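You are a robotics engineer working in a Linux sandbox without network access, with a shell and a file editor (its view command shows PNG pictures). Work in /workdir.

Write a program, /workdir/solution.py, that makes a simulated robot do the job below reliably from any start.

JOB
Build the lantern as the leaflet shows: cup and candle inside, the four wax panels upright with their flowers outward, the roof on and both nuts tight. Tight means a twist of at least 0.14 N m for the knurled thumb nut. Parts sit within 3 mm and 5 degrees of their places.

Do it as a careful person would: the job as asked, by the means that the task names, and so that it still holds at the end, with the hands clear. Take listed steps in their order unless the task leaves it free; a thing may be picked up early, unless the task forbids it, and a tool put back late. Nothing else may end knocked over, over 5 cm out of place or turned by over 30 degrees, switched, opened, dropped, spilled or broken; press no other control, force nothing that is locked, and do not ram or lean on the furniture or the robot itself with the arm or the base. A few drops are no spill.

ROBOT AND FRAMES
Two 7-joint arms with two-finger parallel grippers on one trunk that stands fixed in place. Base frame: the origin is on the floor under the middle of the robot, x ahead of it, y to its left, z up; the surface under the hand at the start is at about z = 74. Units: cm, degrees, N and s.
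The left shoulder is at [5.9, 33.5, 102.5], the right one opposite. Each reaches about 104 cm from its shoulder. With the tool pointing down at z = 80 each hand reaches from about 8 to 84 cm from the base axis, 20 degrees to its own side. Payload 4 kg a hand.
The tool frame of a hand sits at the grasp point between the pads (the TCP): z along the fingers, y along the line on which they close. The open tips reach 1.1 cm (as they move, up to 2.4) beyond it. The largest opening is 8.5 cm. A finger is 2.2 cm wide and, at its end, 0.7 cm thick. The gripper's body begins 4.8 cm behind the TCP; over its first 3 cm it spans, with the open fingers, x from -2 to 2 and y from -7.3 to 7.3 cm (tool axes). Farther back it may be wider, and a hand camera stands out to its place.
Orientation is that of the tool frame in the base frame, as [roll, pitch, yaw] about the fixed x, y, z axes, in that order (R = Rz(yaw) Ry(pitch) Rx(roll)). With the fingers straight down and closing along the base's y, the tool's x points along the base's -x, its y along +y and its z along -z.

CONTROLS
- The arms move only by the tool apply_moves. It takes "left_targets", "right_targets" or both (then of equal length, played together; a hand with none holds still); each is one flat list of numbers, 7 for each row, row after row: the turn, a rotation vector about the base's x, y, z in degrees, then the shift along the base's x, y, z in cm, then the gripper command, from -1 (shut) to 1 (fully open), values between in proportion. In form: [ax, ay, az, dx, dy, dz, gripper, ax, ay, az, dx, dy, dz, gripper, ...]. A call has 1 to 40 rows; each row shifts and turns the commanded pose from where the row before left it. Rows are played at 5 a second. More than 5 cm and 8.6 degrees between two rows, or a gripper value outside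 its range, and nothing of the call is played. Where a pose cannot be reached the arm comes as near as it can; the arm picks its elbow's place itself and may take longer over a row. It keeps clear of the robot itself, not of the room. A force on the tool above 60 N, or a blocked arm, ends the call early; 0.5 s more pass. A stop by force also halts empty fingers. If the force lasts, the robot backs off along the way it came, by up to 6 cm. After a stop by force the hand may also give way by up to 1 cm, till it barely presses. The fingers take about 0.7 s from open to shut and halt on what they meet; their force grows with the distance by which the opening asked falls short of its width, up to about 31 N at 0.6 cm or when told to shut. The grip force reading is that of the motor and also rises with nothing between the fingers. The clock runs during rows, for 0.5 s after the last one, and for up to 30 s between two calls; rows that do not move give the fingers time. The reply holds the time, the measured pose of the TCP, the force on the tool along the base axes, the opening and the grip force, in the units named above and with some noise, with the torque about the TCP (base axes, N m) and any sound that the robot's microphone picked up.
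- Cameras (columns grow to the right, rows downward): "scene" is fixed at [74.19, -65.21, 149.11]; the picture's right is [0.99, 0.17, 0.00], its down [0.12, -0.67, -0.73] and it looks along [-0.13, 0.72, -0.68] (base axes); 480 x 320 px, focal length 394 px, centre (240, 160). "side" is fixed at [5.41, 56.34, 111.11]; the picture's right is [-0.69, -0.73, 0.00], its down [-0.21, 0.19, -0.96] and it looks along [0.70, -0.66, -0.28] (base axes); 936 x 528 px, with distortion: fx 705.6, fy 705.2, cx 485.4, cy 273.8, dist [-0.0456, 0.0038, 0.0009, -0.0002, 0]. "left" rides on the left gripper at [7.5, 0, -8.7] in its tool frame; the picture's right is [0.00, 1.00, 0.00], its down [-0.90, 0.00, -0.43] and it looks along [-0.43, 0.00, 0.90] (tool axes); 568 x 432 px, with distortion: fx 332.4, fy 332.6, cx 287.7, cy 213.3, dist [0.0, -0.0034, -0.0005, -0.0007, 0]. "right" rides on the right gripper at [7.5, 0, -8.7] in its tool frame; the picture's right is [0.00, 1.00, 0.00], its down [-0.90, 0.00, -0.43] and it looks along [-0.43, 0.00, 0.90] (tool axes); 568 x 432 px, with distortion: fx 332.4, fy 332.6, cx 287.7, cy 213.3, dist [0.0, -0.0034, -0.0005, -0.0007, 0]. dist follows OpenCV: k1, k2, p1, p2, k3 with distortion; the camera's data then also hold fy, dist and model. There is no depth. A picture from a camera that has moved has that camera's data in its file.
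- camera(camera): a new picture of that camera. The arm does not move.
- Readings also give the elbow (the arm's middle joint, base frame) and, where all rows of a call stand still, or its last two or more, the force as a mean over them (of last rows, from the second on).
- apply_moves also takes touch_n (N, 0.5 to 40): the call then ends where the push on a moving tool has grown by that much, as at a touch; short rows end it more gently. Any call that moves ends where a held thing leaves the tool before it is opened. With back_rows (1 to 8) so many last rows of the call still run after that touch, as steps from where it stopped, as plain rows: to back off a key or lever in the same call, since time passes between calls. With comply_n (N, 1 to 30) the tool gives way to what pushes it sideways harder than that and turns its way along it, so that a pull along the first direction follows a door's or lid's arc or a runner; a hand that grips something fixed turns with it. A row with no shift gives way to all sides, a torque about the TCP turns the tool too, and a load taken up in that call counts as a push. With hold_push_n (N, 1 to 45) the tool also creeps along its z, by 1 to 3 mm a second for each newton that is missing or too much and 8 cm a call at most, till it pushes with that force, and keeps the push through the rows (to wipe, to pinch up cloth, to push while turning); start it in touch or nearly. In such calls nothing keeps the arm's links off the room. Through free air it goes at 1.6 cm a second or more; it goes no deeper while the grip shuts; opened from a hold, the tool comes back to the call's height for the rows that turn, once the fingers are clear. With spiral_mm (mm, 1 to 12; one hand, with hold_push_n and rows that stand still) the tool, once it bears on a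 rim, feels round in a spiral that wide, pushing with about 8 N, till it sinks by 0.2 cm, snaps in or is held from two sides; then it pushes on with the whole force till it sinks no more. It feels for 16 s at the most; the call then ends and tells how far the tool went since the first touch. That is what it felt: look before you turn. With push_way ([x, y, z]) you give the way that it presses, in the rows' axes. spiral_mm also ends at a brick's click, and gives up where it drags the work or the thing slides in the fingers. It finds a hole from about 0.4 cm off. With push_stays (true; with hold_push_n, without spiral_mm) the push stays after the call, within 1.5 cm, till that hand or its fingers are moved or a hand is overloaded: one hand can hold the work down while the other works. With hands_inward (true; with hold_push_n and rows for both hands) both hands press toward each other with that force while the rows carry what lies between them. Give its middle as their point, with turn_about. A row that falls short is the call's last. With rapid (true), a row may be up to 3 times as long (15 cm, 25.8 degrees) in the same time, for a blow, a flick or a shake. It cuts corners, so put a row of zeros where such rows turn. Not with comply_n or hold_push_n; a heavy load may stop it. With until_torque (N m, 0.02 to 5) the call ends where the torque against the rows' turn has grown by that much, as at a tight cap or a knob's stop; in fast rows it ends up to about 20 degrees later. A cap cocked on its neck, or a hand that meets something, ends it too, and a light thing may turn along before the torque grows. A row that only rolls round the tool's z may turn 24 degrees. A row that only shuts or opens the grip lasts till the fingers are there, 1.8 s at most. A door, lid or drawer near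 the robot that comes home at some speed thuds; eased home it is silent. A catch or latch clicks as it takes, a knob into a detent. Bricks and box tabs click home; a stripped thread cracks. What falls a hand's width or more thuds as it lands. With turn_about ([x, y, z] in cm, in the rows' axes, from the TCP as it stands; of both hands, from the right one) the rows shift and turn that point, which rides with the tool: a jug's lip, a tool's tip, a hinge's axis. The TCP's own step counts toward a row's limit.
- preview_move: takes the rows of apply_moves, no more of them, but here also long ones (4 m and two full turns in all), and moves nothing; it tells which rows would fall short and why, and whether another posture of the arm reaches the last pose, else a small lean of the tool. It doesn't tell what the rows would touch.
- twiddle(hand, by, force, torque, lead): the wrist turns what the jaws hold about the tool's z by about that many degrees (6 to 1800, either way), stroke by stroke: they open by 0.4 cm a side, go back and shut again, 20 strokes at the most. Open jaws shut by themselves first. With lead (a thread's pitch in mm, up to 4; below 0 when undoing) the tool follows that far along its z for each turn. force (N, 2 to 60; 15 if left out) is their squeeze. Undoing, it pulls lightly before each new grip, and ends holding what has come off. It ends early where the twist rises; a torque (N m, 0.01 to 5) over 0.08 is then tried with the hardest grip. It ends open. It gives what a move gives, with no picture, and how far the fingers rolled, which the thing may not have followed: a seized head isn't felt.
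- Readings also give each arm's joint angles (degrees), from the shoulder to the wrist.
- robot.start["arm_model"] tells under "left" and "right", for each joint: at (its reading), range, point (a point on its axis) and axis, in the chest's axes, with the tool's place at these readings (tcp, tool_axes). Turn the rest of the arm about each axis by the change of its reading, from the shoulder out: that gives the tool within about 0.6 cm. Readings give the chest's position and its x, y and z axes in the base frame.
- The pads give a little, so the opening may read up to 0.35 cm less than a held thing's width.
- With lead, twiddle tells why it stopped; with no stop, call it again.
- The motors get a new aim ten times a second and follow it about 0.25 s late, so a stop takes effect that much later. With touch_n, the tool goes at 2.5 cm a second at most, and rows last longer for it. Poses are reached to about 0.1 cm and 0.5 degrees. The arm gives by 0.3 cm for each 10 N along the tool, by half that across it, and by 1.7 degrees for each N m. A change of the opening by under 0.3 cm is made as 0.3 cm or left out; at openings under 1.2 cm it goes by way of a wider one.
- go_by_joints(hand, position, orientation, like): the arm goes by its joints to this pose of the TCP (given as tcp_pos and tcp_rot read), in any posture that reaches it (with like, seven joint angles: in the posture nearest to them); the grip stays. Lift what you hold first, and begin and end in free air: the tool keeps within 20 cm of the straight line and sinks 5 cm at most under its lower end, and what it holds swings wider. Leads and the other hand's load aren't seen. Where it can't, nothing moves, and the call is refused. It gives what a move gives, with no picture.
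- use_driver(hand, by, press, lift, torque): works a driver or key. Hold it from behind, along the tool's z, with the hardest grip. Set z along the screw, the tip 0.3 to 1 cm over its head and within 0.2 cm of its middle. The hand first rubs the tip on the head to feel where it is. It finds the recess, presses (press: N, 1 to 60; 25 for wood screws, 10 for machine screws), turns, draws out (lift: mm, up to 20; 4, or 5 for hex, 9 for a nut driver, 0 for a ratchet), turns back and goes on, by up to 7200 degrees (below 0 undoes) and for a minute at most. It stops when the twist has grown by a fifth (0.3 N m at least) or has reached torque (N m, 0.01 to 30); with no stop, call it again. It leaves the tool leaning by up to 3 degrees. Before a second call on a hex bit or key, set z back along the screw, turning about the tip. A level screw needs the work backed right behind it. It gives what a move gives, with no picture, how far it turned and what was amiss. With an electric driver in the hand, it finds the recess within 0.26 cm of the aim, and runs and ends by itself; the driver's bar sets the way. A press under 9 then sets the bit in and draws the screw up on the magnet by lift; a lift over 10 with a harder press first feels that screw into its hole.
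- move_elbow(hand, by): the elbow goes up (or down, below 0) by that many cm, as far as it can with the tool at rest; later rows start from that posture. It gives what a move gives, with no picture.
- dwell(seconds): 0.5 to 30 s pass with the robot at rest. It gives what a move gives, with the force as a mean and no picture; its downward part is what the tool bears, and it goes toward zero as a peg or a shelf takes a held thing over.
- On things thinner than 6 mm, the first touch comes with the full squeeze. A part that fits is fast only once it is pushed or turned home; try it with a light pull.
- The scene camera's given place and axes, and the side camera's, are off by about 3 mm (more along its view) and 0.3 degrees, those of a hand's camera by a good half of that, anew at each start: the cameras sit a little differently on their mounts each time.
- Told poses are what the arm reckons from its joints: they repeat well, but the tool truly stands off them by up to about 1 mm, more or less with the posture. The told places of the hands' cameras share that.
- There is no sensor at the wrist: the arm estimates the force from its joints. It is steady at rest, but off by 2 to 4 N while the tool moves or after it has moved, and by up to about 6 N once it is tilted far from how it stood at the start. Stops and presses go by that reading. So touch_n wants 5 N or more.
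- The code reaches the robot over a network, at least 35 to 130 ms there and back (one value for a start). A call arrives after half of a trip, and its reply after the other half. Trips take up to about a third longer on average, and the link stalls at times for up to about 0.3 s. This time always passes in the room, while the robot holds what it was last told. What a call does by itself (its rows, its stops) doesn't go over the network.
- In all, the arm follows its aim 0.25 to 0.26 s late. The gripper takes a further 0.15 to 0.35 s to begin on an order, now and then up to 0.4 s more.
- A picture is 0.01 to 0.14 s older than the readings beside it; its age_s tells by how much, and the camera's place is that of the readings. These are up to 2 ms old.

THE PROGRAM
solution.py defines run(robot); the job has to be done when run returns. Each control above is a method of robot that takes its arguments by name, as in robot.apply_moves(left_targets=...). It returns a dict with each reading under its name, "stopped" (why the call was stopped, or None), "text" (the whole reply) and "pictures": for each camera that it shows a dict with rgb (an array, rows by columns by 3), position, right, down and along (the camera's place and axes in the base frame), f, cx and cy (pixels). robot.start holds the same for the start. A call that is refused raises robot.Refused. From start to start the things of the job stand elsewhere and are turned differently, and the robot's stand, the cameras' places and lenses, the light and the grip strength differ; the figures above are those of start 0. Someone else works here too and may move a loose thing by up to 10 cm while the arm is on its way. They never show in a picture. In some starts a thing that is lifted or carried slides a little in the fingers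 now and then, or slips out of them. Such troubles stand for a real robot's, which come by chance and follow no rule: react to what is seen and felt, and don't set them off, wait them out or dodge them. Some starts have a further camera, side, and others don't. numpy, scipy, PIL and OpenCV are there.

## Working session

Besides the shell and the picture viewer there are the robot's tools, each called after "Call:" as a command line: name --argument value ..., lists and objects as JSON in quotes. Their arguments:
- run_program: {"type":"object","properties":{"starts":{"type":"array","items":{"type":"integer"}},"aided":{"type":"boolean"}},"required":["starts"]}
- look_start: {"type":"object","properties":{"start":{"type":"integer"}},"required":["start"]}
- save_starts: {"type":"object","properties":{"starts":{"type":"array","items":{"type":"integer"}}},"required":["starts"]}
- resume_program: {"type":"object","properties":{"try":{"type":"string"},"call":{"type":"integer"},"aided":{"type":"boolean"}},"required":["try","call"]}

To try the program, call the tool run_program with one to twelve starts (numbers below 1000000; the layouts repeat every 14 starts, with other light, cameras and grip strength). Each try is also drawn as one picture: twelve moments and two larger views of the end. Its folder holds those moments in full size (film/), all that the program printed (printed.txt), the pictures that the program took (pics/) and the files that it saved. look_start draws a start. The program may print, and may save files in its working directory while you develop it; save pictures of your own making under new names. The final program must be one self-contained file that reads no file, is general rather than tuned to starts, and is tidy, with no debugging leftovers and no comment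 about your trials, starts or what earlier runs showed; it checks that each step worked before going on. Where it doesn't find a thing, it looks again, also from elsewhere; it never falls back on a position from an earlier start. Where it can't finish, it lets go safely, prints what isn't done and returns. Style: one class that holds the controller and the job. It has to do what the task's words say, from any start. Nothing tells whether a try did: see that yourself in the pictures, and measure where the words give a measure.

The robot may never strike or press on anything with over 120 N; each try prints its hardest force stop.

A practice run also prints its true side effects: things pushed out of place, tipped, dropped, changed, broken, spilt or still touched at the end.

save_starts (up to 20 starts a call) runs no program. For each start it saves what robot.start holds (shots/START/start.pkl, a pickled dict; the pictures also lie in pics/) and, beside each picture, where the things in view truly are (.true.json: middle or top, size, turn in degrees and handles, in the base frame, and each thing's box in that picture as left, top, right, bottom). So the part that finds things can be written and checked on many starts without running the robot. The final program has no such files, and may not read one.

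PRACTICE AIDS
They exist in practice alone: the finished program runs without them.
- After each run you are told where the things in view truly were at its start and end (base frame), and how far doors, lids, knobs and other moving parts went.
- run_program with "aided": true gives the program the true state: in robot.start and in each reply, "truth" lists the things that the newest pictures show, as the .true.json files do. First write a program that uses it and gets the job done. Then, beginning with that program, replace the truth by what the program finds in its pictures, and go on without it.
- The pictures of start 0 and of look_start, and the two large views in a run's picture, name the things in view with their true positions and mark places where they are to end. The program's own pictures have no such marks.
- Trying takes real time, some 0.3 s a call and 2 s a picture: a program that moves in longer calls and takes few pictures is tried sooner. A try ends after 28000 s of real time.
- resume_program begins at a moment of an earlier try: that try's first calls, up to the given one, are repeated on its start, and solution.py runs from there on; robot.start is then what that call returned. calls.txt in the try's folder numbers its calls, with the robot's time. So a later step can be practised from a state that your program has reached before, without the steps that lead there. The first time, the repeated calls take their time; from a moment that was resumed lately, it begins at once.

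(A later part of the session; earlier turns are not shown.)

```bash
cd /workdir && sed -n 1,420p src/b_job.py
```

```text
# ---------------------------------------------------------------- the controller and the job

HANDS = ('left', 'right')
WRIST = 30.95           # from the TCP back to the wrist's centre
ARM_REACH = 72.0        # from the shoulder to the wrist's centre, short of a straight arm
FRAME_REACH = 63.3      # from the shoulder to a frame at all of whose seats the hand can work
HIGH = 106.0            # a height of the TCP at which the hand passes over everything
FINGER_PLAY = 0.8       # between a pad and a part as the hand comes down
TOUCH = 7.0             # the rise in force that counts as a touch
NUT_PITCH = 1.0         # mm
SNUG, TIGHT = 0.15, 0.22    # N m; the job asks for 0.14
NUDGES = ((0, 0), (0, 0), (0.12, 0), (-0.12, 0), (0, 0.12), (0, -0.12))     # of the aim, try after try
SETBACKS = 12           # after so many the job is given up
PANELS = ('panel 1', 'panel 2', 'panel 3', 'panel 4')
STEPS = (('cup',), ('candle',), PANELS, ('roof',), ('nut 1', 'nut 2'))

# Where the hands look from, as (hand, distance and bearing from its shoulder, lean), in rounds.
LOOKOUTS = ((('left', 50, -23, 12), ('left', 70, -18, 25), ('right', 52, 22, 12), ('right', 76, 15, 25)),
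            (('left', 48, -48, 5), ('left', 56, -4, 15), ('left', 76, -32, 32), ('right', 46, 45, 5),
             ('right', 62, -3, 20), ('right', 74, 30, 32)))


class Trouble(Exception):
    """A step did not go as it should."""


def kind_of(name):
    return name.split()[0]


def raised(T, height):
    return pose(height * UP) @ T


def drawn_back(tool, way):
    return tool @ pose((0, 0, -way))


def cheapest(ways):
    return min(ways, key=itemgetter(0))


class LanternBuilder:
    def __init__(self, robot):
        self.robot = robot
        self.readings = dict(robot.start)
        chest = np.array(robot.start['chest position'])
        self.shoulder = {hand: chest + robot.start['arm_model'][hand]['point'][1] for hand in HANDS}
        self.finger_order = {hand: 1.0 for hand in HANDS}
        self.mount = {}         # hand: the correction of its camera's told pose
        self.things = {}        # name: what carries it (None, a hand or a thing) and its pose on that
        self.origin = None      # the same for the place from which the latest part was taken
        self.table = None       # half-planes within which there surely is table
        self.done = []

    # ------------------------------------------------------------ the arms

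    def order(self, control, **arguments):
        """Calls a control, keeps its readings and tells why it stopped, if it did."""
        reply = getattr(self.robot, control)(**arguments)
        self.readings.update(reply)
        return reply['stopped']

    def tool(self, hand):
        T = pose(self.readings[hand + '_tcp_pos'])
        T[:3, :3] = Rotation.from_euler('xyz', self.readings[hand + '_tcp_rot'], degrees=True).as_matrix()
        return T

    def opening(self, hand):
        return self.readings[hand + '_gripper_width']

    def azimuth(self, hand, T):
        return bearing(T[:3, 3] - self.shoulder[hand])

    def spin(self, hand, T):
        """About how far the last joint is turned in a pose."""
        return wrap(bearing(T[:3, 0]) - self.azimuth(hand, T))

    def to_wrist(self, hand, T):
        return T[:3, 3] - WRIST * T[:3, 2] - self.shoulder[hand]

    def reaches(self, hand, *poses):
        return all(25 < norm(self.to_wrist(hand, T)) <= ARM_REACH for T in poses)

    def within_reach(self, hand, T):
        """The pose, drawn in toward the shoulder if it lies too far out."""
        wrist = self.to_wrist(hand, T)
        excess = norm(wrist[:2]) - np.sqrt((ARM_REACH + 0.4) ** 2 - wrist[2] ** 2)
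        return pose(-max(excess, 0) * toward(bearing(wrist))) @ T

    def rows(self, hand, start, goal, pace, swing=0.0):
        """Rows from one pose to another, pace cm long at most; swing is their turn about the vertical."""
        shift = goal[:3, 3] - start[:3, 3]
        rest = turn_of(pose(turn=-swing * UP) @ goal @ inv(start))
        count = int(np.ceil(max(norm(shift) / pace, (abs(swing) + norm(rest)) / min(8.0, 8.0 * pace), 1)))
        turns = [pose(turn=k / count * swing * UP) @ pose(turn=k / count * rest) for k in range(count + 1)]
        return [[*turn_of(after @ inv(before)), *(shift / count), self.finger_order[hand]]
                for before, after in zip(turns, turns[1:])]

    def still(self, hand):
        return [[0.0] * 6 + [self.finger_order[hand]]]

    def play(self, hand, rows, **options):
        """Plays rows and tells whether a touch that was asked for ended them."""
        for first in range(0, len(rows), 40):
            targets = [float(number) for row in rows[first:first + 40] for number in row]
            stopped = self.order('apply_moves', **{hand + '_targets': targets}, **options)
            name = self.load(hand)
            if name and self.opening(hand) < PARTS[kind_of(name)].width - 0.35:
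                del self.things[name]
                raise Trouble(f'the {name} slipped out of the fingers')
            if stopped and 'touch_n' in options:
                return True
            if stopped:
                raise Trouble(stopped)
        return False

    def move(self, hand, goal, pace=2.0, **options):
        return self.play(hand, self.rows(hand, self.tool(hand), goal, pace), **options)

    def feel(self, hand, way, force=TOUCH):
        """Goes along a way of (pose, pace) until something resists; tells whether it did."""
        starts = [self.tool(hand)] + [T for T, _ in way]
        rows = [row for start, (goal, pace) in zip(starts, way) for row in self.rows(hand, start, goal, pace)]
        return self.play(hand, rows, touch_n=force)

    def set_fingers(self, hand, opening):
        order = min(2 * opening / FULL_OPENING - 1, 1.0)
        if order != self.finger_order[hand]:
            self.finger_order[hand] = order
            self.play(hand, self.still(hand))

    def travel(self, hand, goal, level=None):
        """Goes up to a level, over to the goal and down, turning the way that the last joint allows."""
        start = self.tool(hand)
        level = self.free_level(hand) if level is None else level
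        up, over = [self.within_reach(hand, raised(T, max(level - T[2, 3], 0))) for T in (start, goal)]
        joint = self.readings[hand + '_joint angles'][6] * (1 if hand == 'right' else -1)
        spin = joint + wrap(self.spin(hand, up) - joint)
        swing = self.spin(hand, over) - spin + wrap(self.azimuth(hand, over) - self.azimuth(hand, up))
        self.play(hand, self.rows(hand, start, up, 2.5) + self.rows(hand, up, over, 3.5, swing)
                  + self.rows(hand, over, self.within_reach(hand, goal), 2.5) + self.still(hand))

    def approach(self, hand, goal, point=(0, 0, 0)):
        """Comes to a pose along the fingers, in steps that take out the arm's error at a point of the tool.

        Tells whether it got there without touching anything.
        """
        way = 0.8
        touched = self.feel(hand, [(drawn_back(goal, way), 0.5)], TOUCH + 1)
        for step in (0.4, 0.4, 0.0, 0.0):
            error = put(drawn_back(goal, way), point) - put(self.tool(hand), point)
            if touched or (step == 0 and norm(error[:2]) < 0.07):
                break
            row = [0, 0, 0, *(0.6 * error + step * goal[:3, 2]), self.finger_order[hand]]
            touched = self.play(hand, [row], touch_n=TOUCH + 1)
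            way -= step
        return not touched

    def park(self, hand):
        """Puts a hand aside with its elbow up, where it is out of the other hand's way."""
        home = downward((*(self.shoulder[hand][:2] + (41, 0)), HIGH - 2), 0)
        if norm(self.tool(hand)[:3, 3] - home[:3, 3]) > 1:
            self.travel(hand, home, HIGH - 2)
        if abs(self.readings[hand + '_joint angles'][2]) > 10:
            self.order('go_by_joints', hand=hand, position=home[:3, 3].tolist(), orientation=[180.0, 0.0, 0.0],
                       like=[0.0, 15.0, 0.0, 90.0, 0.0, 75.0, 0.0])

    def park_both(self):
        for hand in sorted(HANDS, key=lambda hand: abs(self.tool(hand)[1, 3])):
            self.park(hand)

    def take_over(self, hand):
        """Makes room for a hand to work."""
        self.park(HANDS[1 - HANDS.index(hand)])

    # ------------------------------------------------------------ what is known of the things

    def where(self, name):
        if name is None:
            return np.eye(4)
        if name in HANDS:
            return self.tool(name)
        if name not in self.things:
            raise Trouble(f'the {name} was not found')
        return self.where(self.things[name].carrier) @ self.things[name].local

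    def record(self, name, T, carrier=None):
        self.things[name] = Record(carrier=carrier, local=inv(self.where(carrier)) @ T)

    def carried_by(self, carrier):
        return [name for name, thing in self.things.items() if thing.carrier == carrier]

    def load(self, hand):
        return next(iter(self.carried_by(hand)), None)

    def shapes(self, *but):
        return [moved(KINDS[kind_of(name)].shape, self.where(name)) for name in self.things if name not in but]

    def top_of(self, name):
        return self.where(name)[2, 3] + KINDS[kind_of(name)].height

    def free_level(self, hand):
        """The height of the TCP at which the hand and its load pass over the things on the table."""
        load = self.load(hand)
        below = self.tool(hand)[2, 3] - self.where(load)[2, 3] if load else 2.5
        tops = [self.top_of(name) for name in self.things if name not in (load, 'leaflet')]
        return max(TABLE_Z + STUD_TOP, *tops) + 2.0 + below

    def clearance(self, tool, opening, obstacles):
        balls = hand_balls(opening)
        return np.min(distance(obstacles, put(tool, balls[:, :3])) - balls[:, 3])

    # ------------------------------------------------------------ looking

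    def look(self, hand):
        picture = self.robot.camera(camera=hand)['pictures'][hand]
        return make_view(picture, self.tool(hand), self.mount.get(hand, np.eye(4)), self.opening(hand))

    def calibrate(self, hand):
        """Finds how a hand's camera sits on its mount, by looking at the frame from three sides."""
        frame, views = self.where('frame'), []
        self.take_over(hand)
        for spin in (-120, 0, 120):
            self.travel(hand, downward((*frame[:2, 3], TABLE_Z + 17), self.azimuth(hand, frame) + spin))
            self.set_fingers(hand, FULL_OPENING)
            views.append(self.look(hand))
        match = fit_mount(views, KINDS['frame'].shape, frame, self.shapes('frame'))
        if match.support < 0.6:
            raise Trouble('the frame is no longer where it was')
        self.mount[hand] = match.mount
        self.record('frame', match.T)

    def sight(self, views, name, slack, least=0.5):
        """Refines a thing's pose and tells whether it shows about where it is thought to be."""
        kind = KINDS[kind_of(name)]
        slack = np.array(slack, float) * [1, 1, 1, 1, 1, kind.period > 0]
        match = fit(views, kind.shape, self.where(name), slack, self.shapes(name))
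        if match.support >= least:
            self.record(name, match.T, self.things[name].carrier)
        return match.support >= least

    def find(self, views, name):
        """Searches the whole table for a thing that stands on it."""
        kind = kind_of(name)
        self.things.pop(name, None)
        for score, T in search(views, kind, (66, 0), 46):
            taken = self.things and distance(joined(*self.shapes()), put(T, [[0, 0, 1.0]]))[0] < 0.7
            if score > (0.92 if kind == 'leaflet' else 0.74) and not taken:
                self.record(name, T)
                if kind == 'leaflet' or self.sight(views, name, (1, 1, 0, 0, 0, 5), 0.25):
                    return
                del self.things[name]

    def find_panels(self, views):
        """Finds the panels that stand in the block, and on which side each has its flowers."""
        names = [name for name in PANELS if name not in self.done]
        slots = [self.where('block') @ pose((0, y, SLOT_FLOOR)) for y in SLOTS]
        colour, z, points = KINDS['panel'].probes[0]
        filled = [T for T in slots if evidence(views, colour, put(T, at_height(points, z))[None]).mean() > 0.5]
        for name, T in zip(names, filled):
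            self.record(name, T, 'block')
        for name, T in zip(names, filled):
            (front, front_area), (back, back_area) = [flower_share(views, T, side, self.shapes(name))
                                                      for side in (-1, 1)]
            if max(front_area, back_area) < 100:
                del self.things[name]
            elif (front < 0.08) if front_area > back_area else (back > 0.08):
                self.record(name, T @ pose(turn=180 * UP), 'block')

    def survey(self):
        """Looks over the table from above, from more places if need be, and finds all that is not yet fitted."""
        views = []
        loose = [name for name in ('leaflet', 'frame', 'block', 'roof', 'cup', 'candle', 'nut 1', 'nut 2')
                 if name not in self.done]
        self.park_both()
        for lookouts in LOOKOUTS:
            for hand, reach, angle, lean in lookouts:
                self.take_over(hand)
                self.set_fingers(hand, FULL_OPENING)
                place = self.shoulder[hand] + reach * toward(angle)
                self.travel(hand, downward((*place[:2], HIGH), angle, lean), HIGH)
                views.append(self.look(hand))
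            self.things = {name: self.things[name] for name in ('frame', *self.done) if self.done}
            for name in loose:
                if name != 'frame' or not self.done:
                    self.find(views, name)
                elif not self.sight(views, name, (1, 1, 0, 0, 0, 5), 0.3):
                    raise Trouble('the frame is no longer where it was')
            if 'block' in self.things:
                self.find_panels(views)
            if all(name in self.things for name in (*loose, *PANELS)):
                break
        if self.table is None and len(self.things) > 3:
            corners = np.concatenate([shape.edges[:, 0] for shape in self.shapes()])
            self.table = ConvexHull(corners[corners[:, 2] < TABLE_Z + 1, :2]).equations

    def check_load(self, view, hand):
        """Measures how the load sits between the pads."""
        name = self.load(hand)
        kind = KINDS[kind_of(name)]
        turn = {'panel': 0.3, 'roof': 3.0}.get(kind_of(name), 0.0)
        match = fit([view], kind.shape, self.where(name), (0.3, 0.1, 0.1, 0.3, 1, turn), self.shapes(name),
                    self.tool(hand) @ pose((0, 0, 1.2)))
        if match.support < 0.4:
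            raise Trouble(f'the {name} does not sit right in the fingers')
        self.record(name, match.T, hand)

    def sight_stud(self, view, seat):
        """Corrects the lantern's place by its roof, and then by the stud of one seat."""
        before = self.where('roof')
        match = fit([view], KINDS['roof'].shape, before, (0.5, 0.5, 0, 0, 0, 2), self.shapes('roof'))
        if match.support < 0.4:
            raise Trouble('the lantern is no longer where it was')
        self.record('frame', match.T @ inv(before) @ self.where('frame'))
        stud = self.where('frame') @ pose((*seat[:2, 3], 0))
        match = fit([view], STUD, stud, (0.15, 0.15, 0, 0, 0, 0), self.shapes('frame'), reaches=(5, 3, 2))
        if match.support > 0.5:
            self.record('frame', match.T @ inv(stud) @ self.where('frame'))

    def find_holes(self, hand):
        """Finds which corners of the held roof have the holes."""
        self.move(hand, self.within_reach(hand, raised(self.tool(hand), 3.0)), 1.0)
        view = self.look(hand)
        self.check_load(view, hand)
        roof = self.where('roof')
        contrast = spot_contrast(view, put(roof, at_height(POST * CORNERS, ROOF_PLATE / 2)), 0.12, 0.7)
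        if contrast[1::2].max() > contrast[::2].max():
            self.record('roof', roof @ pose(turn=90 * UP), hand)

    # ------------------------------------------------------------ planning

    def grips(self, name, leans):
        """The poses in which the tool can hold a part."""
        part, T = PARTS[kind_of(name)], self.where(name)
        for lean, hold, heading in product(leans, part.holds, part.headings):
            sine = np.sin(np.radians(lean))
            tips = np.r_[hold, part.tips + 0.7 * sine] + 0.55 * (part.top - part.tips) * sine * toward(heading)
            yield T @ drawn_back(downward(tips, heading, lean), tip_reach(part.width))

    def hover_over(self, name, grip, gap=3.0):
        """The pose behind a grip in which the finger tips stand clear of the part by a gap."""
        return drawn_back(grip, KINDS[kind_of(name)].height - PARTS[kind_of(name)].tips + gap)

    def strain(self, hand, T):
        """A cost that grows toward the arm's limits."""
        return (self.spin(hand, T) / 110) ** 4 + (max(norm(self.to_wrist(hand, T)) - 64, 0) / 5) ** 2

    def good_grips(self, name, leans=(0,)):
        """(cost, hand, grip) for each grip that a hand reaches without touching other things."""
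        obstacles = joined(*self.shapes(name))
        opening = PARTS[kind_of(name)].width + 2 * FINGER_PLAY
        for grip in self.grips(name, leans):
            hover = self.hover_over(name, grip)
            hands = [hand for hand in HANDS if self.reaches(hand, grip, hover)]
            room = min(self.clearance(T, opening, obstacles) for T in (grip, hover)) if hands else 0
            cost = 3 * max(2.0 - room, 0) ** 2 + (180 - tilt_of(grip)) / 5
            yield from ((cost + self.strain(hand, grip), hand, grip) for hand in hands if room > 0.2)

    def free_seats(self, name):
        """The poses in the frame that a part may still take."""
        part = PARTS[kind_of(name)]
        filled = [self.things[other].local[:2, 3] for other in self.done if kind_of(other) == kind_of(name)]
        return [seat @ pose(turn=turn * UP) for seat in part.seats for turn in part.turns
                if all(norm(seat[:2, 3] - place) > 2 for place in filled)]

    def crew(self, frame):
        """The hands that reach every seat of a frame that stands so."""
        return [hand for hand in HANDS if norm(frame[:2, 3] - self.shoulder[hand][:2]) <= FRAME_REACH]

    def ways_to_fit(self, name):
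        """(cost, name, hand, grip, seat) for each way to take a part and seat it with one hand."""
        kind, frame = kind_of(name), self.where('frame')
        for cost, hand, grip in self.good_grips(name):
            hold = inv(self.where(name)) @ grip
            heading = bearing(hold[:3, 0])
            if hand not in self.crew(frame) or (kind == 'roof' and abs(wrap(4 * heading)) > 1):
                continue
            if kind != 'panel':
                hold = pose(turn=-heading * UP) @ hold
            yield from ((cost + self.strain(hand, frame @ seat @ hold), name, hand, grip, seat)
                        for seat in self.free_seats(name))

    def gaps(self, name, points):
        """The distances, seen from above, between points and a thing on the table."""
        x, y, _ = np.moveaxis(put(inv(self.where(name)), points), -1, 0)
        half = {'frame': (5.7, 5.7), 'roof': (5.8, 5.8), 'block': (4.8, 9.2), 'leaflet': (21, 10)}.get(name)
        if half is None:
            return np.hypot(x, y) - KINDS[kind_of(name)].radius
        y = y - 10 * (name == 'leaflet')
        return np.hypot(np.maximum(abs(x) - half[0], 0), np.maximum(abs(y) - half[1], 0))

    def free_places(self, name):
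        """Poses on the table, clear of the other things, where a thing can be set down; with their gaps."""
        kind = KINDS[kind_of(name)]
        rim = square_ring(5.8, 5.8, 8) if kind.period else circle(kind.radius, count=12)
        cover = at_height(np.r_[rim, 0.66 * rim, 0.33 * rim], 0.2)
        grid = np.stack(np.meshgrid(np.arange(25, 90.0), np.arange(-45, 45.0)), -1).reshape(-1, 2)
        grid = grid[np.max(grid @ self.table[:, :2].T + self.table[:, 2], 1) < -0.4 * kind.radius]
        others = [other for other in self.carried_by(None) if other != name]
        for turn in (0, -14, 14, -28, 28, 45) if kind.period else (0,):
            turned = pose(turn=(bearing(self.where(name)[:3, 0]) + turn) * UP)
            points = at_height(grid, TABLE_Z)[:, None] + put(turned, cover)
            gaps = np.min([self.gaps(other, points) for other in others], (0, 2))
            yield from ((pose((*place, TABLE_Z)) @ turned, gap) for place, gap in zip(grid, gaps) if gap > 1.5)

    def lift_needed(self, name, goal):
        """How high a thing has to be lifted to pass straight to a goal."""
        start, kind = self.where(name), KINDS[kind_of(name)]
        rim = square_ring(5.8, 5.8, 8) if kind.period else circle(kind.radius, count=12)
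        ends = [put(T, at_height(rim, 0)) for T in (start, goal)]
        path = np.linspace(*ends, 2 + int(norm(goal[:3, 3] - start[:3, 3]) / 1.5))[1:]
        met = [other for other in self.carried_by(None) if other != name and self.gaps(other, path).min() < 0.8]
        tops = [self.top_of(each) for other in met for each in (other, *self.carried_by(other))]
        return 1.5 + max(tops, default=TABLE_Z) - TABLE_Z

    def way_in(self, hand, carrier, seat):
        """The poses of the load on its carrier on the way into a seat: the start, then stages of (way, force).
```

```bash
cd /workdir && sed -n 420,640p src/b_job.py
```

```text
        """The poses of the load on its carrier on the way into a seat: the start, then stages of (way, force).

        A panel is a close fit between two posts, so it goes into the frame with one corner first.
        """
        name = self.load(hand)
        entry = BLOCK_TOP if carrier == 'block' else PARTS[kind_of(name)].entry
        depth = entry - seat[2, 3]
        home = [(raised(seat, min(depth, 0.3)), 0.4), (raised(seat, -0.45), 0.12)]
        if (kind_of(name), carrier) != ('panel', 'frame'):
            return raised(seat, depth + 0.3), [([(raised(seat, max(depth - 0.5, 0.3)), 0.15), *home], TOUCH)]
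        side = np.sign((self.where('frame') @ seat)[:3, 0] @ (self.shoulder[hand] - self.where('frame')[:3, 3]))

        def tipped(outward, down, angle):
            corner = pose((side * (PANEL_HALF + outward), 0, depth - down), (0, side * angle, 0))
            return seat @ corner @ pose((-side * PANEL_HALF, 0, 0))

        return tipped(-0.2, -0.3, 5), [([(tipped(-0.2, 0.36, 5), 0.15)], TOUCH),
                                       ([(tipped(0.08, 0.36, 5), 0.1), (tipped(0.08, 0.95, 5), 0.15),
                                         (tipped(0, 1.4, 0), 0.15)], TOUCH + 2), (home, TOUCH + 3)]

    # ------------------------------------------------------------ handling

    def pick(self, hand, name, grip):
        """Looks at a part from close by, takes it and checks that it is between the pads."""
        part = PARTS[kind_of(name)]
        hold = inv(self.where(name)) @ grip
        self.take_over(hand)
        self.travel(hand, self.hover_over(name, grip))
        self.set_fingers(hand, part.width + 2 * FINGER_PLAY)
        for doubt in (1.0, 0.3):
            before = self.where(name)
            seen = self.sight([self.look(hand)], name, (0.5, 0.5, 0, 0, 0, 2))
            if not seen or norm(self.where(name)[:3, 3] - before[:3, 3]) > doubt:
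                raise Trouble(f'the {name} is no longer where it was')
            grip = self.where(name) @ hold
            if doubt == 1.0:
                self.move(hand, self.hover_over(name, grip, 1.5), 1.0)
        arrived = self.approach(hand, grip)
        if arrived:
            self.set_fingers(hand, 0)
        if not arrived or abs(self.opening(hand) - part.width + 0.05) > 0.25:
            self.let_go(hand, name)
            raise Trouble(f'the fingers missed the {name}')
        self.origin = self.things[name]
        off_centre = put(inv(self.tool(hand)), grip[:3, 3])[1]
        self.record(name, pose(-off_centre * self.tool(hand)[:3, 1]) @ self.where(name), hand)

    def let_go(self, hand, name):
        """Opens the fingers and draws them clear of a part."""
        self.set_fingers(hand, PARTS[kind_of(name)].width + 2 * FINGER_PLAY)
        clear = self.within_reach(hand, self.hover_over(name, self.tool(hand)))
        self.play(hand, self.rows(hand, self.tool(hand), clear, 1.0) + self.still(hand))

    def set_down(self, hand, goal, lift):
        """Carries the load at a height to a pose on the table and leaves it there."""
        name = self.load(hand)
        end = goal @ inv(self.things[name].local)
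        self.travel(hand, raised(end, lift), end[2, 3] + lift)
        self.feel(hand, [(raised(end, 0.6), 0.5), (raised(end, -0.3), 0.15)], 2 * TOUCH)
        if self.tool(hand)[2, 3] - end[2, 3] > 1.2:
            raise Trouble(f'something is in the way of the {name}')
        self.record(name, goal)
        self.let_go(hand, name)

    def shift(self, name, worth):
        """Moves a thing to the free place on the table that is best by worth(pose); None rules a place out."""
        start = self.where(name)
        places = [(cost + 3 * max(3.5 - gap, 0) ** 2 + norm(T[:3, 3] - start[:3, 3])
                   + 0.05 * norm(turn_of(T @ inv(start))), T)
                  for T, gap in self.free_places(name) if (cost := worth(T)) is not None]
        places = [(cost + 2 * self.lift_needed(name, T), T) for cost, T in sorted(places, key=itemgetter(0))[:400]]
        grips = sorted(self.good_grips(name, (0, 10, 20, 30, 40, 50)), key=itemgetter(0))
        obstacles = joined(*self.shapes(name))
        opening = PARTS[kind_of(name)].width + 2 * FINGER_PLAY
        for (_, goal), (_, hand, grip) in product(sorted(places, key=itemgetter(0)), grips[:12]):
            end, lift = goal @ inv(start) @ grip, self.lift_needed(name, goal)
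            if self.reaches(hand, end, raised(end, lift)) and self.clearance(end, opening, obstacles) > 1:
                self.pick(hand, name, grip)
                self.set_down(hand, goal, lift)
                return
        raise Trouble(f'there is no way to bring the {name} within reach')

    def seat(self, hand, carrier, seat):
        """Carries the load to a seat in the frame or the block and lowers it in, taking aim anew if it sticks."""
        name = self.load(hand)
        kind = kind_of(name)
        rise = max(PARTS[kind].entry, POST_TOP) + 2.0 - seat[2, 3]
        aside = pose((-3.5 if kind == 'roof' else 0, 0, 0))
        for nudge in NUDGES:
            self.travel(hand, raised(self.where(carrier) @ seat @ inv(self.things[name].local), rise) @ aside)
            view = self.look(hand)
            self.check_load(view, hand)
            if kind == 'nut':
                self.sight_stud(view, seat)
            elif not self.sight([view], carrier, (0.5, 0.5, 0, 0, 0, 2)):
                raise Trouble(f'the {carrier} is no longer where it was')
            hold = self.things[name].local
            aim = pose(self.tool(hand)[:3, :2] @ nudge) @ self.where(carrier)
            start, stages = self.way_in(hand, carrier, seat)
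            self.move(hand, raised(aim @ seat @ inv(hold), rise - 0.3))
            if self.approach(hand, aim @ start @ inv(hold), hold[:3, 3]):
                for way, force in stages:
                    if self.feel(hand, [(aim @ T @ inv(hold), pace) for T, pace in way], force):
                        break
            if self.where(name)[2, 3] - (aim @ seat)[2, 3] < 0.2:
                return
            self.move(hand, raised(self.tool(hand), (aim @ start)[2, 3] - self.where(name)[2, 3]), 0.5)
        raise Trouble(f'the {name} does not go into its seat')

    def put_back(self, hand):
        """Returns the load to where it was taken from."""
        name, origin = self.load(hand), self.origin
        if origin.carrier is None:
            self.set_down(hand, origin.local, self.free_level(hand) - self.tool(hand)[2, 3]
                          + self.where(name)[2, 3] - TABLE_Z)
        else:
            self.seat(hand, origin.carrier, origin.local)
            self.things[name] = origin
            self.let_go(hand, name)

    def tighten(self, hand):
        """Runs a nut down its stud and tells whether it came to rest with the twist that the job asks for."""
        def turn(angle, torque):
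            stopped = self.order('twiddle', hand=hand, by=angle, force=20.0, torque=torque, lead=NUT_PITCH)
            self.finger_order[hand] = 2 * self.opening(hand) / FULL_OPENING - 1
            return stopped or ''

        start = self.tool(hand)[2, 3]
        for _ in range(6):
            stopped = turn(1800.0, SNUG)
            if 'torque' in stopped and start - self.tool(hand)[2, 3] > 0.45:
                turn(120.0, TIGHT)
                return True
            if 'nothing' in stopped:
                break
        return False

    # ------------------------------------------------------------ the job

    def ready_frame(self):
        """Moves the frame nearer if no hand reaches all round it, and calibrates the hands that do."""
        def worth(T):
            hands = [hand for hand in HANDS if norm(T[:2, 3] - self.shoulder[hand][:2]) < FRAME_REACH - 0.7]
            serving = [hand for hand in hands if norm(self.where('block')[:2, 3] - self.shoulder[hand][:2]) < 62]
            return 4 * (2 - len(hands)) if serving else None

        if not self.done and worth(self.where('frame')) is None:
            self.shift('frame', worth)
        for hand in self.crew(self.where('frame')):
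            if hand not in self.mount:
                self.calibrate(hand)

    def fetch(self, name):
        """Sets a part down where a hand that works at the frame can take it."""
        def worth(T):
            return 0 if any(norm(T[:2, 3] - self.shoulder[hand][:2]) < 67 for hand in hands) else None

        hands = self.crew(self.where('frame'))
        self.shift(name, worth)

    def install(self, names):
        """Takes the handiest of some like parts to its place in the frame, or else fetches one nearer."""
        ways = [way for name in names if name in self.things for way in self.ways_to_fit(name)]
        if not ways:
            self.fetch(names[0])
            return
        _, name, hand, grip, seat = cheapest(ways)
        kind = kind_of(name)
        self.pick(hand, name, grip)
        if not KINDS[kind].period:
            self.record(name, pose(self.where(name)[:3, 3], bearing(grip[:3, 0]) * UP), hand)
        if kind == 'roof':
            self.find_holes(hand)
            _, seat = cheapest((self.strain(hand, self.where('frame') @ each @ inv(self.things[name].local)), each)
                               for each in self.free_seats(name))
        self.seat(hand, 'frame', seat)
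        if kind == 'nut':
            seat = pose((*seat[:2, 3], POST_TOP + ROOF_PLATE))
        self.record(name, self.where('frame') @ seat, 'frame')
        tight = kind != 'nut' or self.tighten(hand)
        self.let_go(hand, name)
        if not (tight and self.sight([self.look(hand)], name, (0.2, 0.2, 0, 0, 0, 1), 0.3)):
            raise Trouble(f'the {name} does not sit as it should')
        self.record(name, self.where('frame') @ seat, 'frame')
        self.done.append(name)

    def empty_hands(self):
        for hand in HANDS:
            if self.load(hand):
                self.put_back(hand)

    def build(self):
        for _ in range(SETBACKS):
            try:
                self.empty_hands()
                self.survey()
                self.ready_frame()
                for step in STEPS:
                    while names := [name for name in step if name not in self.done]:
                        self.install(names)
                break
            except (Trouble, self.robot.Refused) as trouble:
                print(f'Setback: {trouble}.')
        try:
            self.empty_hands()
            self.park_both()
        except (Trouble, self.robot.Refused) as trouble:
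            print(f'The hands could not be put away: {trouble}.')
        undone = [name for step in STEPS for name in step if name not in self.done]
        print('Not done: ' + ', '.join(undone) + '.' if undone else 'The lantern is built.')


def run(robot):
    LanternBuilder(robot).build()
```

```bash
cd /workdir && sed -n 196,220p src/a_vision.py; cat dev/harness.py dev/rv.py dev/t_held.py dev/summ.py dev/lg.sh; ls runs
```

```text
        shape=solid(circle(2.2), 0, 2.2, BRASS), height=2.2, period=0, radius=2.2,
        probes=[('gold', 1.0, circle(0.9, count=6)), ('warm', 1.8, circle(1.8, count=10)),
                ('free', 0.0, circle(3.4, count=12))]),
    'candle': Record(
        shape=solid(circle(1.8), 0, 4.2, RED), height=5.4, period=0, radius=1.8,
        probes=[('red', 1.0, circle(1.2, count=8)), ('red', 4.0, circle(1.3, count=8)),
                ('free', 0.0, circle(3.2, count=12))]),
    'nut': Record(
        shape=joined(solid(circle(0.68), 0, 0.55, BRASS), solid(circle(1.03), 0.55, 1.55, BRASS),
                     solid(circle(1.03), 1.55, 1.7, BRASS, circle(0.9))),
        height=1.7, period=0, radius=1.05,
        probes=[('gold', 1.2, circle(0.3, count=3)), ('warm', 1.2, circle(0.7, count=6)),
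                ('free', 0.0, circle(2.0, count=10)), ('free', 1.2, circle(1.7, count=10))]),
    'panel': Record(
        shape=moved(solid(rounded(PANEL_HALF, 3.6, 0.08), -0.25, 0.25, WAX), pose((0, 0, 3.6), (90, 0, 0))),
        height=PANEL_HEIGHT, period=180, radius=4.0,
        probes=[('pale', 7.0, row(-3.5, 3.5, 0, 8))]),
}


def seats(place, quarters):
    return [pose(turn=90 * quarter * UP) @ pose(place) for quarter in quarters]


# How each part is held: its width between the pads, the heights of the finger tips and of the top of the hold


# ---- dev harness (not part of the final program)
import pickle, traceback, time as _time
np.set_printoptions(suppress=True, linewidth=200, precision=2)
_LOG = open('log.txt', 'w'); _VIEWS = []; _B = [None]; _N = [0]
_SH={'lantern frame':'frame','candle cup':'cup','votive candle':'candle','flower wax panel':'panel','lantern roof':'roof','knurled thumb nut':'nut','slotted panel block':'block','lantern leaflet':'leaflet'}
def _w(*a):
    print(*a, file=_LOG); _LOG.flush()
def _f(a):
    if isinstance(a, np.ndarray) and a.shape == (4, 4):
        return f'<{a[:3,3]} y{bearing(a[:3,0]):.1f} t{min(tilt_of(a),180-tilt_of(a)):.1f}>'
    if isinstance(a, Record): return 'rec'
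    if isinstance(a, (list, tuple)) and a and isinstance(a[0], Record): return f'{len(a)} recs'
    if isinstance(a, float): return f'{a:.2f}'
    if callable(a): return 'fn'
    return str(a)
_fit0 = fit
def fit(views, shape, T, slack, *a, **k):
    r = _fit0(views, shape, T, slack, *a, **k)
    kind = next((n for n, q in KINDS.items() if q.shape is shape), 'other')
    _w(f'      fit {kind} sup {r.support:.2f} n {r.count} d {r.T[:3,3]-T[:3,3]} r {turn_of(r.T@inv(T))} -> {_f(r.T)}')
    return r
_fm0 = fit_mount
def fit_mount(*a):
    r = _fm0(*a); _w(f'      mount sup {r.support:.2f} {r.mount[:3,3]} {turn_of(r.mount)} frame {_f(r.T)}'); return r
class _Robot:
    def __init__(s, robot): s._r = robot; s.start = robot.start
    def __getattr__(s, name):
        f = getattr(s._r, name)
        if not callable(f) or name == 'Refused': return f
        def g(**k):
            r = f(**k); _N[0] += 1
            if name == 'camera':
                b = _B[0]; tr = r.get('truth') or []
                tr = tr['things'] if isinstance(tr, dict) else tr
                _VIEWS.append(dict(hand=k['camera'], picture=r['pictures'][k['camera']], readings={q: v for q, v in b.readings.items() if q not in ('pictures', 'truth')},
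                                   things={n: b.where(n) for n in b.things}, carriers={n: t.carrier for n, t in b.things.items()}, mount=dict(b.mount), truth=tr, call=_N[0]))
                _w(f'    #{_N[0]} VIEW {len(_VIEWS)-1}', ' '.join(f"{_SH.get(t['name'])}{t['centre']}y{t['yaw']:.0f}" + (f"t{t['tilt']}" if t.get('tilt') else '') for t in tr))
            else:
                h = k.get('hand') or ('left' if 'left_targets' in k else 'right')
                n = len(k.get(h + '_targets', [])) // 7
                if h + '_tcp_pos' in r:
                    _w(f"    #{_N[0]} {name[:5]} {h[0]} n{n} t{r['clock']} p{r[h+'_tcp_pos']} r{r[h+'_tcp_rot']} F{r[h+'_wrist_force']} w{r[h+'_gripper_width']} g{r[h+'_gripper_force']} J3,7 {r[h+'_joint angles'][2]},{r[h+'_joint angles'][6]}", 'TOUCH' if 'as was asked' in (r['stopped'] or '') else (r['stopped'] or '')[:250], f"L{_f(_B[0].where(_B[0].load(h)) if 0 else pose(r[h+'_tcp_pos'], Rotation.from_euler('xyz', r[h+'_tcp_rot'], degrees=True).as_rotvec(degrees=True)) @ _B[0].things[_B[0].load(h)].local)}" if _B[0].load(h) else '')
                extra = [l for l in r['text'].split('\n') if not l.startswith(('left_', 'right_', 'clock', 'chest', 'stopped in row', 'left joints', 'right joints'))]
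                if extra: _w('        TEXT', ' | '.join(extra)[:900])
            return r
        return g
def _trace(name):
    f = getattr(LanternBuilder, name)
    def g(self, *a, **k):
        _w(f'  > {name}', *[_f(x) for x in a])
        try: r = f(self, *a, **k)
        except Trouble as e:
            _w(f'  ! {name}: {e}'); raise
        if r is not None and not isinstance(r, (list, Record)): _w(f'  < {name}', _f(r))
        return r
    setattr(LanternBuilder, name, g)
for _n in ('survey', 'pick', 'shift', 'seat', 'install', 'let_go', 'tighten', 'ready_frame', 'calibrate', 'put_back', 'inspect', 'set_down', 'right_up', 'tumble'):
    if hasattr(LanternBuilder, _n): _trace(_n)
SETBACKS = 3
def run(robot):
    b = _B[0] = LanternBuilder(_Robot(robot)); t = _time.process_time()
    try: b.build()
    except Exception:
        _w(traceback.format_exc()); print(traceback.format_exc()[-400:])
    _w('END', b.done, 'cpu', _time.process_time() - t, {n: _f(b.where(n)) for n in b.things})
    for v in _VIEWS:
        v['picture'] = dict(v['picture']); v['picture']['rgb'] = cv2.imencode('.png', v['picture']['rgb'])[1]
    pickle.dump(_VIEWS, open('views.pkl', 'wb'))
"""helpers to replay logged views"""
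import sys,pickle,json,glob; sys.path.insert(0,'/workdir/dev')
import sol as S
from sol import *
from PIL import Image
np.set_printoptions(suppress=True,linewidth=170,precision=3)
def load(run):
    d=sorted(glob.glob(f'/workdir/runs/{run}*'))[0]
    V=pickle.load(open(d+'/views.pkl','rb'))
    for e in V: e['picture']['rgb']=cv2.imdecode(e['picture']['rgb'],1)
    return V
def tool(e):
    h=e['hand']; T=pose(e['readings'][h+'_tcp_pos']); T[:3,:3]=Rotation.from_euler('xyz',e['readings'][h+'_tcp_rot'],degrees=True).as_matrix(); return T
def view(e,mount=None):
    return make_view(e['picture'],tool(e),e['mount'].get(e['hand'],np.eye(4)) if mount is None else mount,e['readings'][e['hand']+'_gripper_width'])
def shapes(e,*but): return [moved(KINDS[kind_of(n)].shape,T) for n,T in e['things'].items() if n not in but]
def overlay(v,items,z=2,gain=1.0):
    im=cv2.resize(np.clip(v.rgb*gain,0,255).astype(np.uint8),None,fx=z,fy=z,interpolation=cv2.INTER_CUBIC)
    for shape,around in items:
        l=outline(v,shape,around); e,f=find_edges(v,l,2)
        for p,q,ok in zip(l.pixels,e,f):
            cv2.circle(im,tuple(np.round(((p+.5)*z-.5)*16).astype(int)),16,(0,255,0) if ok and norm(p-q)<.8 else (255,0,0),-1,cv2.LINE_AA,4)
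    return im
def crop(im,c,z,w,h):
    u,v=(np.array(c)*z).astype(int); im=np.pad(im,((h,h),(w,w),(0,0))); u=np.clip(u,0,im.shape[1]-2*w); v=np.clip(v,0,im.shape[0]-2*h)
    return im[v+h-h//2:v+h+h//2,u+w-w//2:u+w+w//2]
def sheet(ims,nc,fn='/tmp/a.png',w=1500):
    while len(ims)%nc: ims.append(np.zeros_like(ims[0]))
    im=Image.fromarray(np.vstack([np.hstack(ims[i:i+nc]) for i in range(0,len(ims),nc)]))
    if im.width>w: im=im.resize((w,im.height*w//im.width),Image.LANCZOS)
    im.save(fn)
def raw(V,idx,nc=3,w=1500):
    ims=[]
    for i in idx:
        im=V[i]['picture']['rgb'].copy(); cv2.putText(im,str(i),(4,22),0,.8,(255,255,0),2); ims.append(im)
    sheet(ims,nc,w=w)
if __name__=='__main__':
    raw(load(sys.argv[1]),[int(a) for a in sys.argv[2].split(',')],int(sys.argv[3]) if len(sys.argv)>3 else 3)
from rv import *
SH={'lantern frame':'frame','candle cup':'cup','votive candle':'candle','flower wax panel':'panel','lantern roof':'roof','knurled thumb nut':'nut'}
def held(run):
    V=load(run)
    for i,e in enumerate(V):
        n=[n for n,c in e['carriers'].items() if c==e['hand']]
        if not n: continue
        n=n[0]; k=kind_of(n); T=e['things'][n]; c=put(T,[0,0,KINDS[k].height/2])
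        tr=[t for t in e['truth'] if SH.get(t['name'])==k and norm(np.array(t['centre'])-c)<4]
        yield V,i,e,n,c,(tr[0] if tr else None)
if __name__=='__main__':
  for run in sys.argv[1:]:
    for d in sorted(glob.glob(f'/workdir/runs/{run}*')):
      print(d[-12:],end=': ')
      for V,i,e,n,c,t in held(d.split('/')[-1]):
        if t is None: print(i,n,'?',end=' | '); continue
        l=put(inv(tool(e)),t['centre']); print(f"{i}{n[:3]}{n[-1] if ' ' in n else ''} {l[0]:.2f},{l[1]:.2f},{l[2]:.2f} t{t.get('tilt')}",end=' | ')
      print()
import sys,glob,re
for d in sorted(sum([glob.glob(f'/workdir/runs/{a}*') for a in sys.argv[1:]],[])):
    L=open(d+'/log.txt').read().split('\n'); out=[]; cur=None; low=[]
    for i,l in enumerate(L):
        if l.startswith('  > seat'): cur=[prev,0,None]; out.append(cur)
        if l.startswith('  > pick'): prev=l.split()[3][:4]+l.split()[2][0].upper()
        if l.startswith('  > shift'): out.append(['SHIFT-'+l.split()[2][:4],-1,None])
        if l.startswith('  > survey'): out.append(['SURVEY',-1,None]); cur=None
        if l.startswith('  > let_go') or l.startswith('  > tighten'): cur=None
        if cur and 'VIEW' in l: cur[1]+=1
        m=re.search(r'L<\[ *\S+ +\S+ +(\S+) *\]',l)
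        if cur and m: cur[2]=m.group(1)
        m=re.search(r'fit (\w+) sup (\S+) n (\d+)',l)
        if m and float(m.group(2))<0.6 and not any('VIEW' not in q and 'fit' not in q for q in []): low.append(f'{m.group(1)[:4]}{m.group(2)}')
        if l.startswith('  ! ') and not L[i-1].startswith('  ! '): out.append(['!!'+l[4:70],-1,None])
        if 'heard' in l: out.append(['HEARD'+l.split('heard:')[1][:12],-1,None])
    print(d.split('/')[-1],' '.join(a+(f'x{n}' if n>1 else '')+(f'@{z[1:]}' if z else '') for a,n,z in out),'| low:',*low[:12])
#!/bin/sh
# lg.sh RUNPREFIX  : compact log
sed -e 's/\(VIEW [0-9]*\) .*/\1/' -e 's/  */ /g' -e 's/, /,/g' /workdir/runs/$1*/log.txt
002_start0
003_start5
004_start5
006_start0
006_start1
006_start10
006_start11
006_start2
006_start3
006_start4
006_start5
006_start6
006_start7
006_start8
006_start9
007_start2
008_start2
009_start16
009_start2
009_start3
009_start6
010_start198
010_start199
011_start198
012_start198
013_start198
014_start210
014_start211
014_start213
014_start214
014_start215
014_start217
```

```bash
cd /workdir && python dev/summ.py 014; grep -n -A40 '> tighten' runs/014_start213/log.txt | sed -e 's/\(VIEW [0-9]*\) .*/\1/' -e 's/  */ /g' -e 's/, /,/g' | cut -c1-330 | sed -n 1,200p | grep -E 'twidd|tighten|fit|!|TEXT|let_go' | head -40
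```

```text
014_start210 SURVEY SHIFT-fram SHIFT-cup cupL@4.99 SHIFT-cand !!pick: the candle is no longer where it was SURVEY SHIFT-cand candL@5.25 paneL@5.47 paneL@5.44 paneLx6@3.32 !!seat: the panel 2 does not go into its seat paneLx6@6.27 !!seat: the panel 2 does not go into its seat paneL@1.71 !!seat: the panel 2 slipped out of the fingers | low: fram0.57 bloc0.51 roof0.52 cup0.48 nut0.54 fram0.59 bloc0.50 roof0.58 cup0.50 nut0.56 nut0.51 cup0.59
014_start211 SURVEY SHIFT-fram cupR@4.95 candR@5.21 paneL@5.99 !!seat: the panel 4 slipped out of the fingers SURVEY paneL@5.41 paneR@5.47 paneLx6@3.31 !!seat: the panel 2 does not go into its seat paneL@4.75 SURVEY paneL@5.43 paneLx6@3.42 !!seat: the panel 1 does not go into its seat paneLx6@4.64 | low: fram0.56 bloc0.51 cup0.39 nut0.52 nut0.52 fram0.56 bloc0.52 bloc0.53 bloc0.56 pane0.57 bloc0.59 bloc0.58
014_start213 SURVEY SHIFT-fram cupR@4.98 candL@5.23 paneL@5.44 paneR@5.44 paneL@5.46 paneL@5.48 SHIFT-roof roofR@2.7 nutR@3.63 !!install: the nut 2 does not sit as it should SURVEY nutLx6@3.99 !!seat: the nut 1 does not go into its seat SURVEY nutLx6@3.98 !!seat: the nut 1 does not go into its seat | low: fram0.55 fram0.59 bloc0.47 fram0.59 othe0.00 othe0.06 othe0.00 nut0.56 othe0.12 othe0.00 nut0.59 othe0.00
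014_start214 SURVEY SHIFT-fram SHIFT-cup !!pick: the cup is no longer where it was SURVEY SHIFT-cup !!pick: the cup is no longer where it was SURVEY SHIFT-cup !!pick: the cup is no longer where it was | low: bloc0.50 cup0.45 cand0.54 nut0.57 bloc0.54 cup0.40 cand0.55 nut0.50 nut0.52 cup0.57 cup0.41 bloc0.56
014_start215 SURVEY SHIFT-cup cupR@4.9 SHIFT-cand candR@5.15 paneR@5.41 paneR@3.92 !!seat: the panel 3 slipped out of the fingers SURVEY !!pick: the panel 3 is no longer where it was SURVEY !!pick: the panel 3 is no longer where it was | low: bloc0.47 roof0.52 cup0.42 nut0.50 bloc0.47 pane0.47 bloc0.49 pane0.48
014_start217 SURVEY SHIFT-fram cupL@4.65 candL@5.29 paneL@4.59 !!seat: the panel 4 slipped out of the fingers SURVEY paneL@5.39 paneLx6@3.29 !!seat: the panel 2 does not go into its seat paneL@4.68 !!seat: the block is no longer where it was paneLx6@4.71 !!seat: the block is no longer where it was | low: bloc0.47 cup0.54 bloc0.48 cup0.46 bloc0.44 bloc0.47 bloc0.42 bloc0.57 bloc0.55 bloc0.55 bloc0.56 bloc0.56
317: > tighten right
318- #219 twidd r n0 t424.6 p[52.44,0.23,86.29] r[-179.5,-0.5,-157.9] F[0.2,-1.0,-0.3] w3.2 g0.1 J3,7 39.3,-172.1 
319- TEXT fingers rolled: 910.0 | strokes: 6
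320- #220 twidd r n0 t496.4 p[52.41,0.21,86.09] r[179.8,-1.1,-157.9] F[0.8,-0.7,-0.1] w3.17 g0.1 J3,7 38.6,-171.9 
321- TEXT fingers rolled: 900.0 | strokes: 6
322- #221 twidd r n0 t544.5 p[52.46,0.26,86.08] r[179.9,1.2,16.5] F[0.6,-0.2,-1.4] w3.17 g0.0 J3,7 -4.2,-21.0 the twist at the wrist rose to the torque asked for 
323- TEXT fingers rolled: 362.0 | strokes: 5 | stopped: the twist at the wrist rose to the torque asked for
324- #222 twidd r n0 t555.9 p[52.46,0.26,86.09] r[179.9,1.2,15.8] F[0.8,1.0,-2.3] w3.17 g0.1 J3,7 -4.0,-21.6 the twist at the wrist rose to the torque asked for 
325- TEXT fingers rolled: 1.0 | strokes: 2 | stopped: the twist at the wrist rose to the torque asked for
326- #223 twidd r n0 t567.3 p[52.46,0.26,86.11] r[179.9,1.2,15.0] F[0.5,0.7,0.0] w3.17 g0.1 J3,7 -3.8,-22.2 the twist at the wrist rose to the torque asked for 
327- TEXT fingers rolled: 0.0 | strokes: 2 | stopped: the twist at the wrist rose to the torque asked for
328- #224 twidd r n0 t578.8 p[52.44,0.25,86.12] r[179.9,1.3,14.3] F[-0.2,-1.2,-0.4] w3.17 g0.1 J3,7 -3.6,-22.8 the twist at the wrist rose to the torque asked for 
329- TEXT fingers rolled: 0.0 | strokes: 2 | stopped: the twist at the wrist rose to the torque asked for
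330- < tighten False
331- > let_go right nut 2
334- ! install: the nut 2 does not sit as it should
348- fit frame sup 0.59 n 271 d [0.03 0.16 0. ] r [ 0. 0. -0.27] -> <[58.83 -1.05 74. ] y122.0 t0.0>
349- fit block sup 0.47 n 645 d [-0.04 -0.11 -0. ] r [-0. 0. 2.] -> <[52.76 16.29 74. ] y152.0 t0.0>
350- fit nut sup 0.92 n 106 d [ 0.03 -0.23 0. ] r [-0. 0. -0.] -> <[46.43 -6.63 74. ] y-0.0 t0.0>
```

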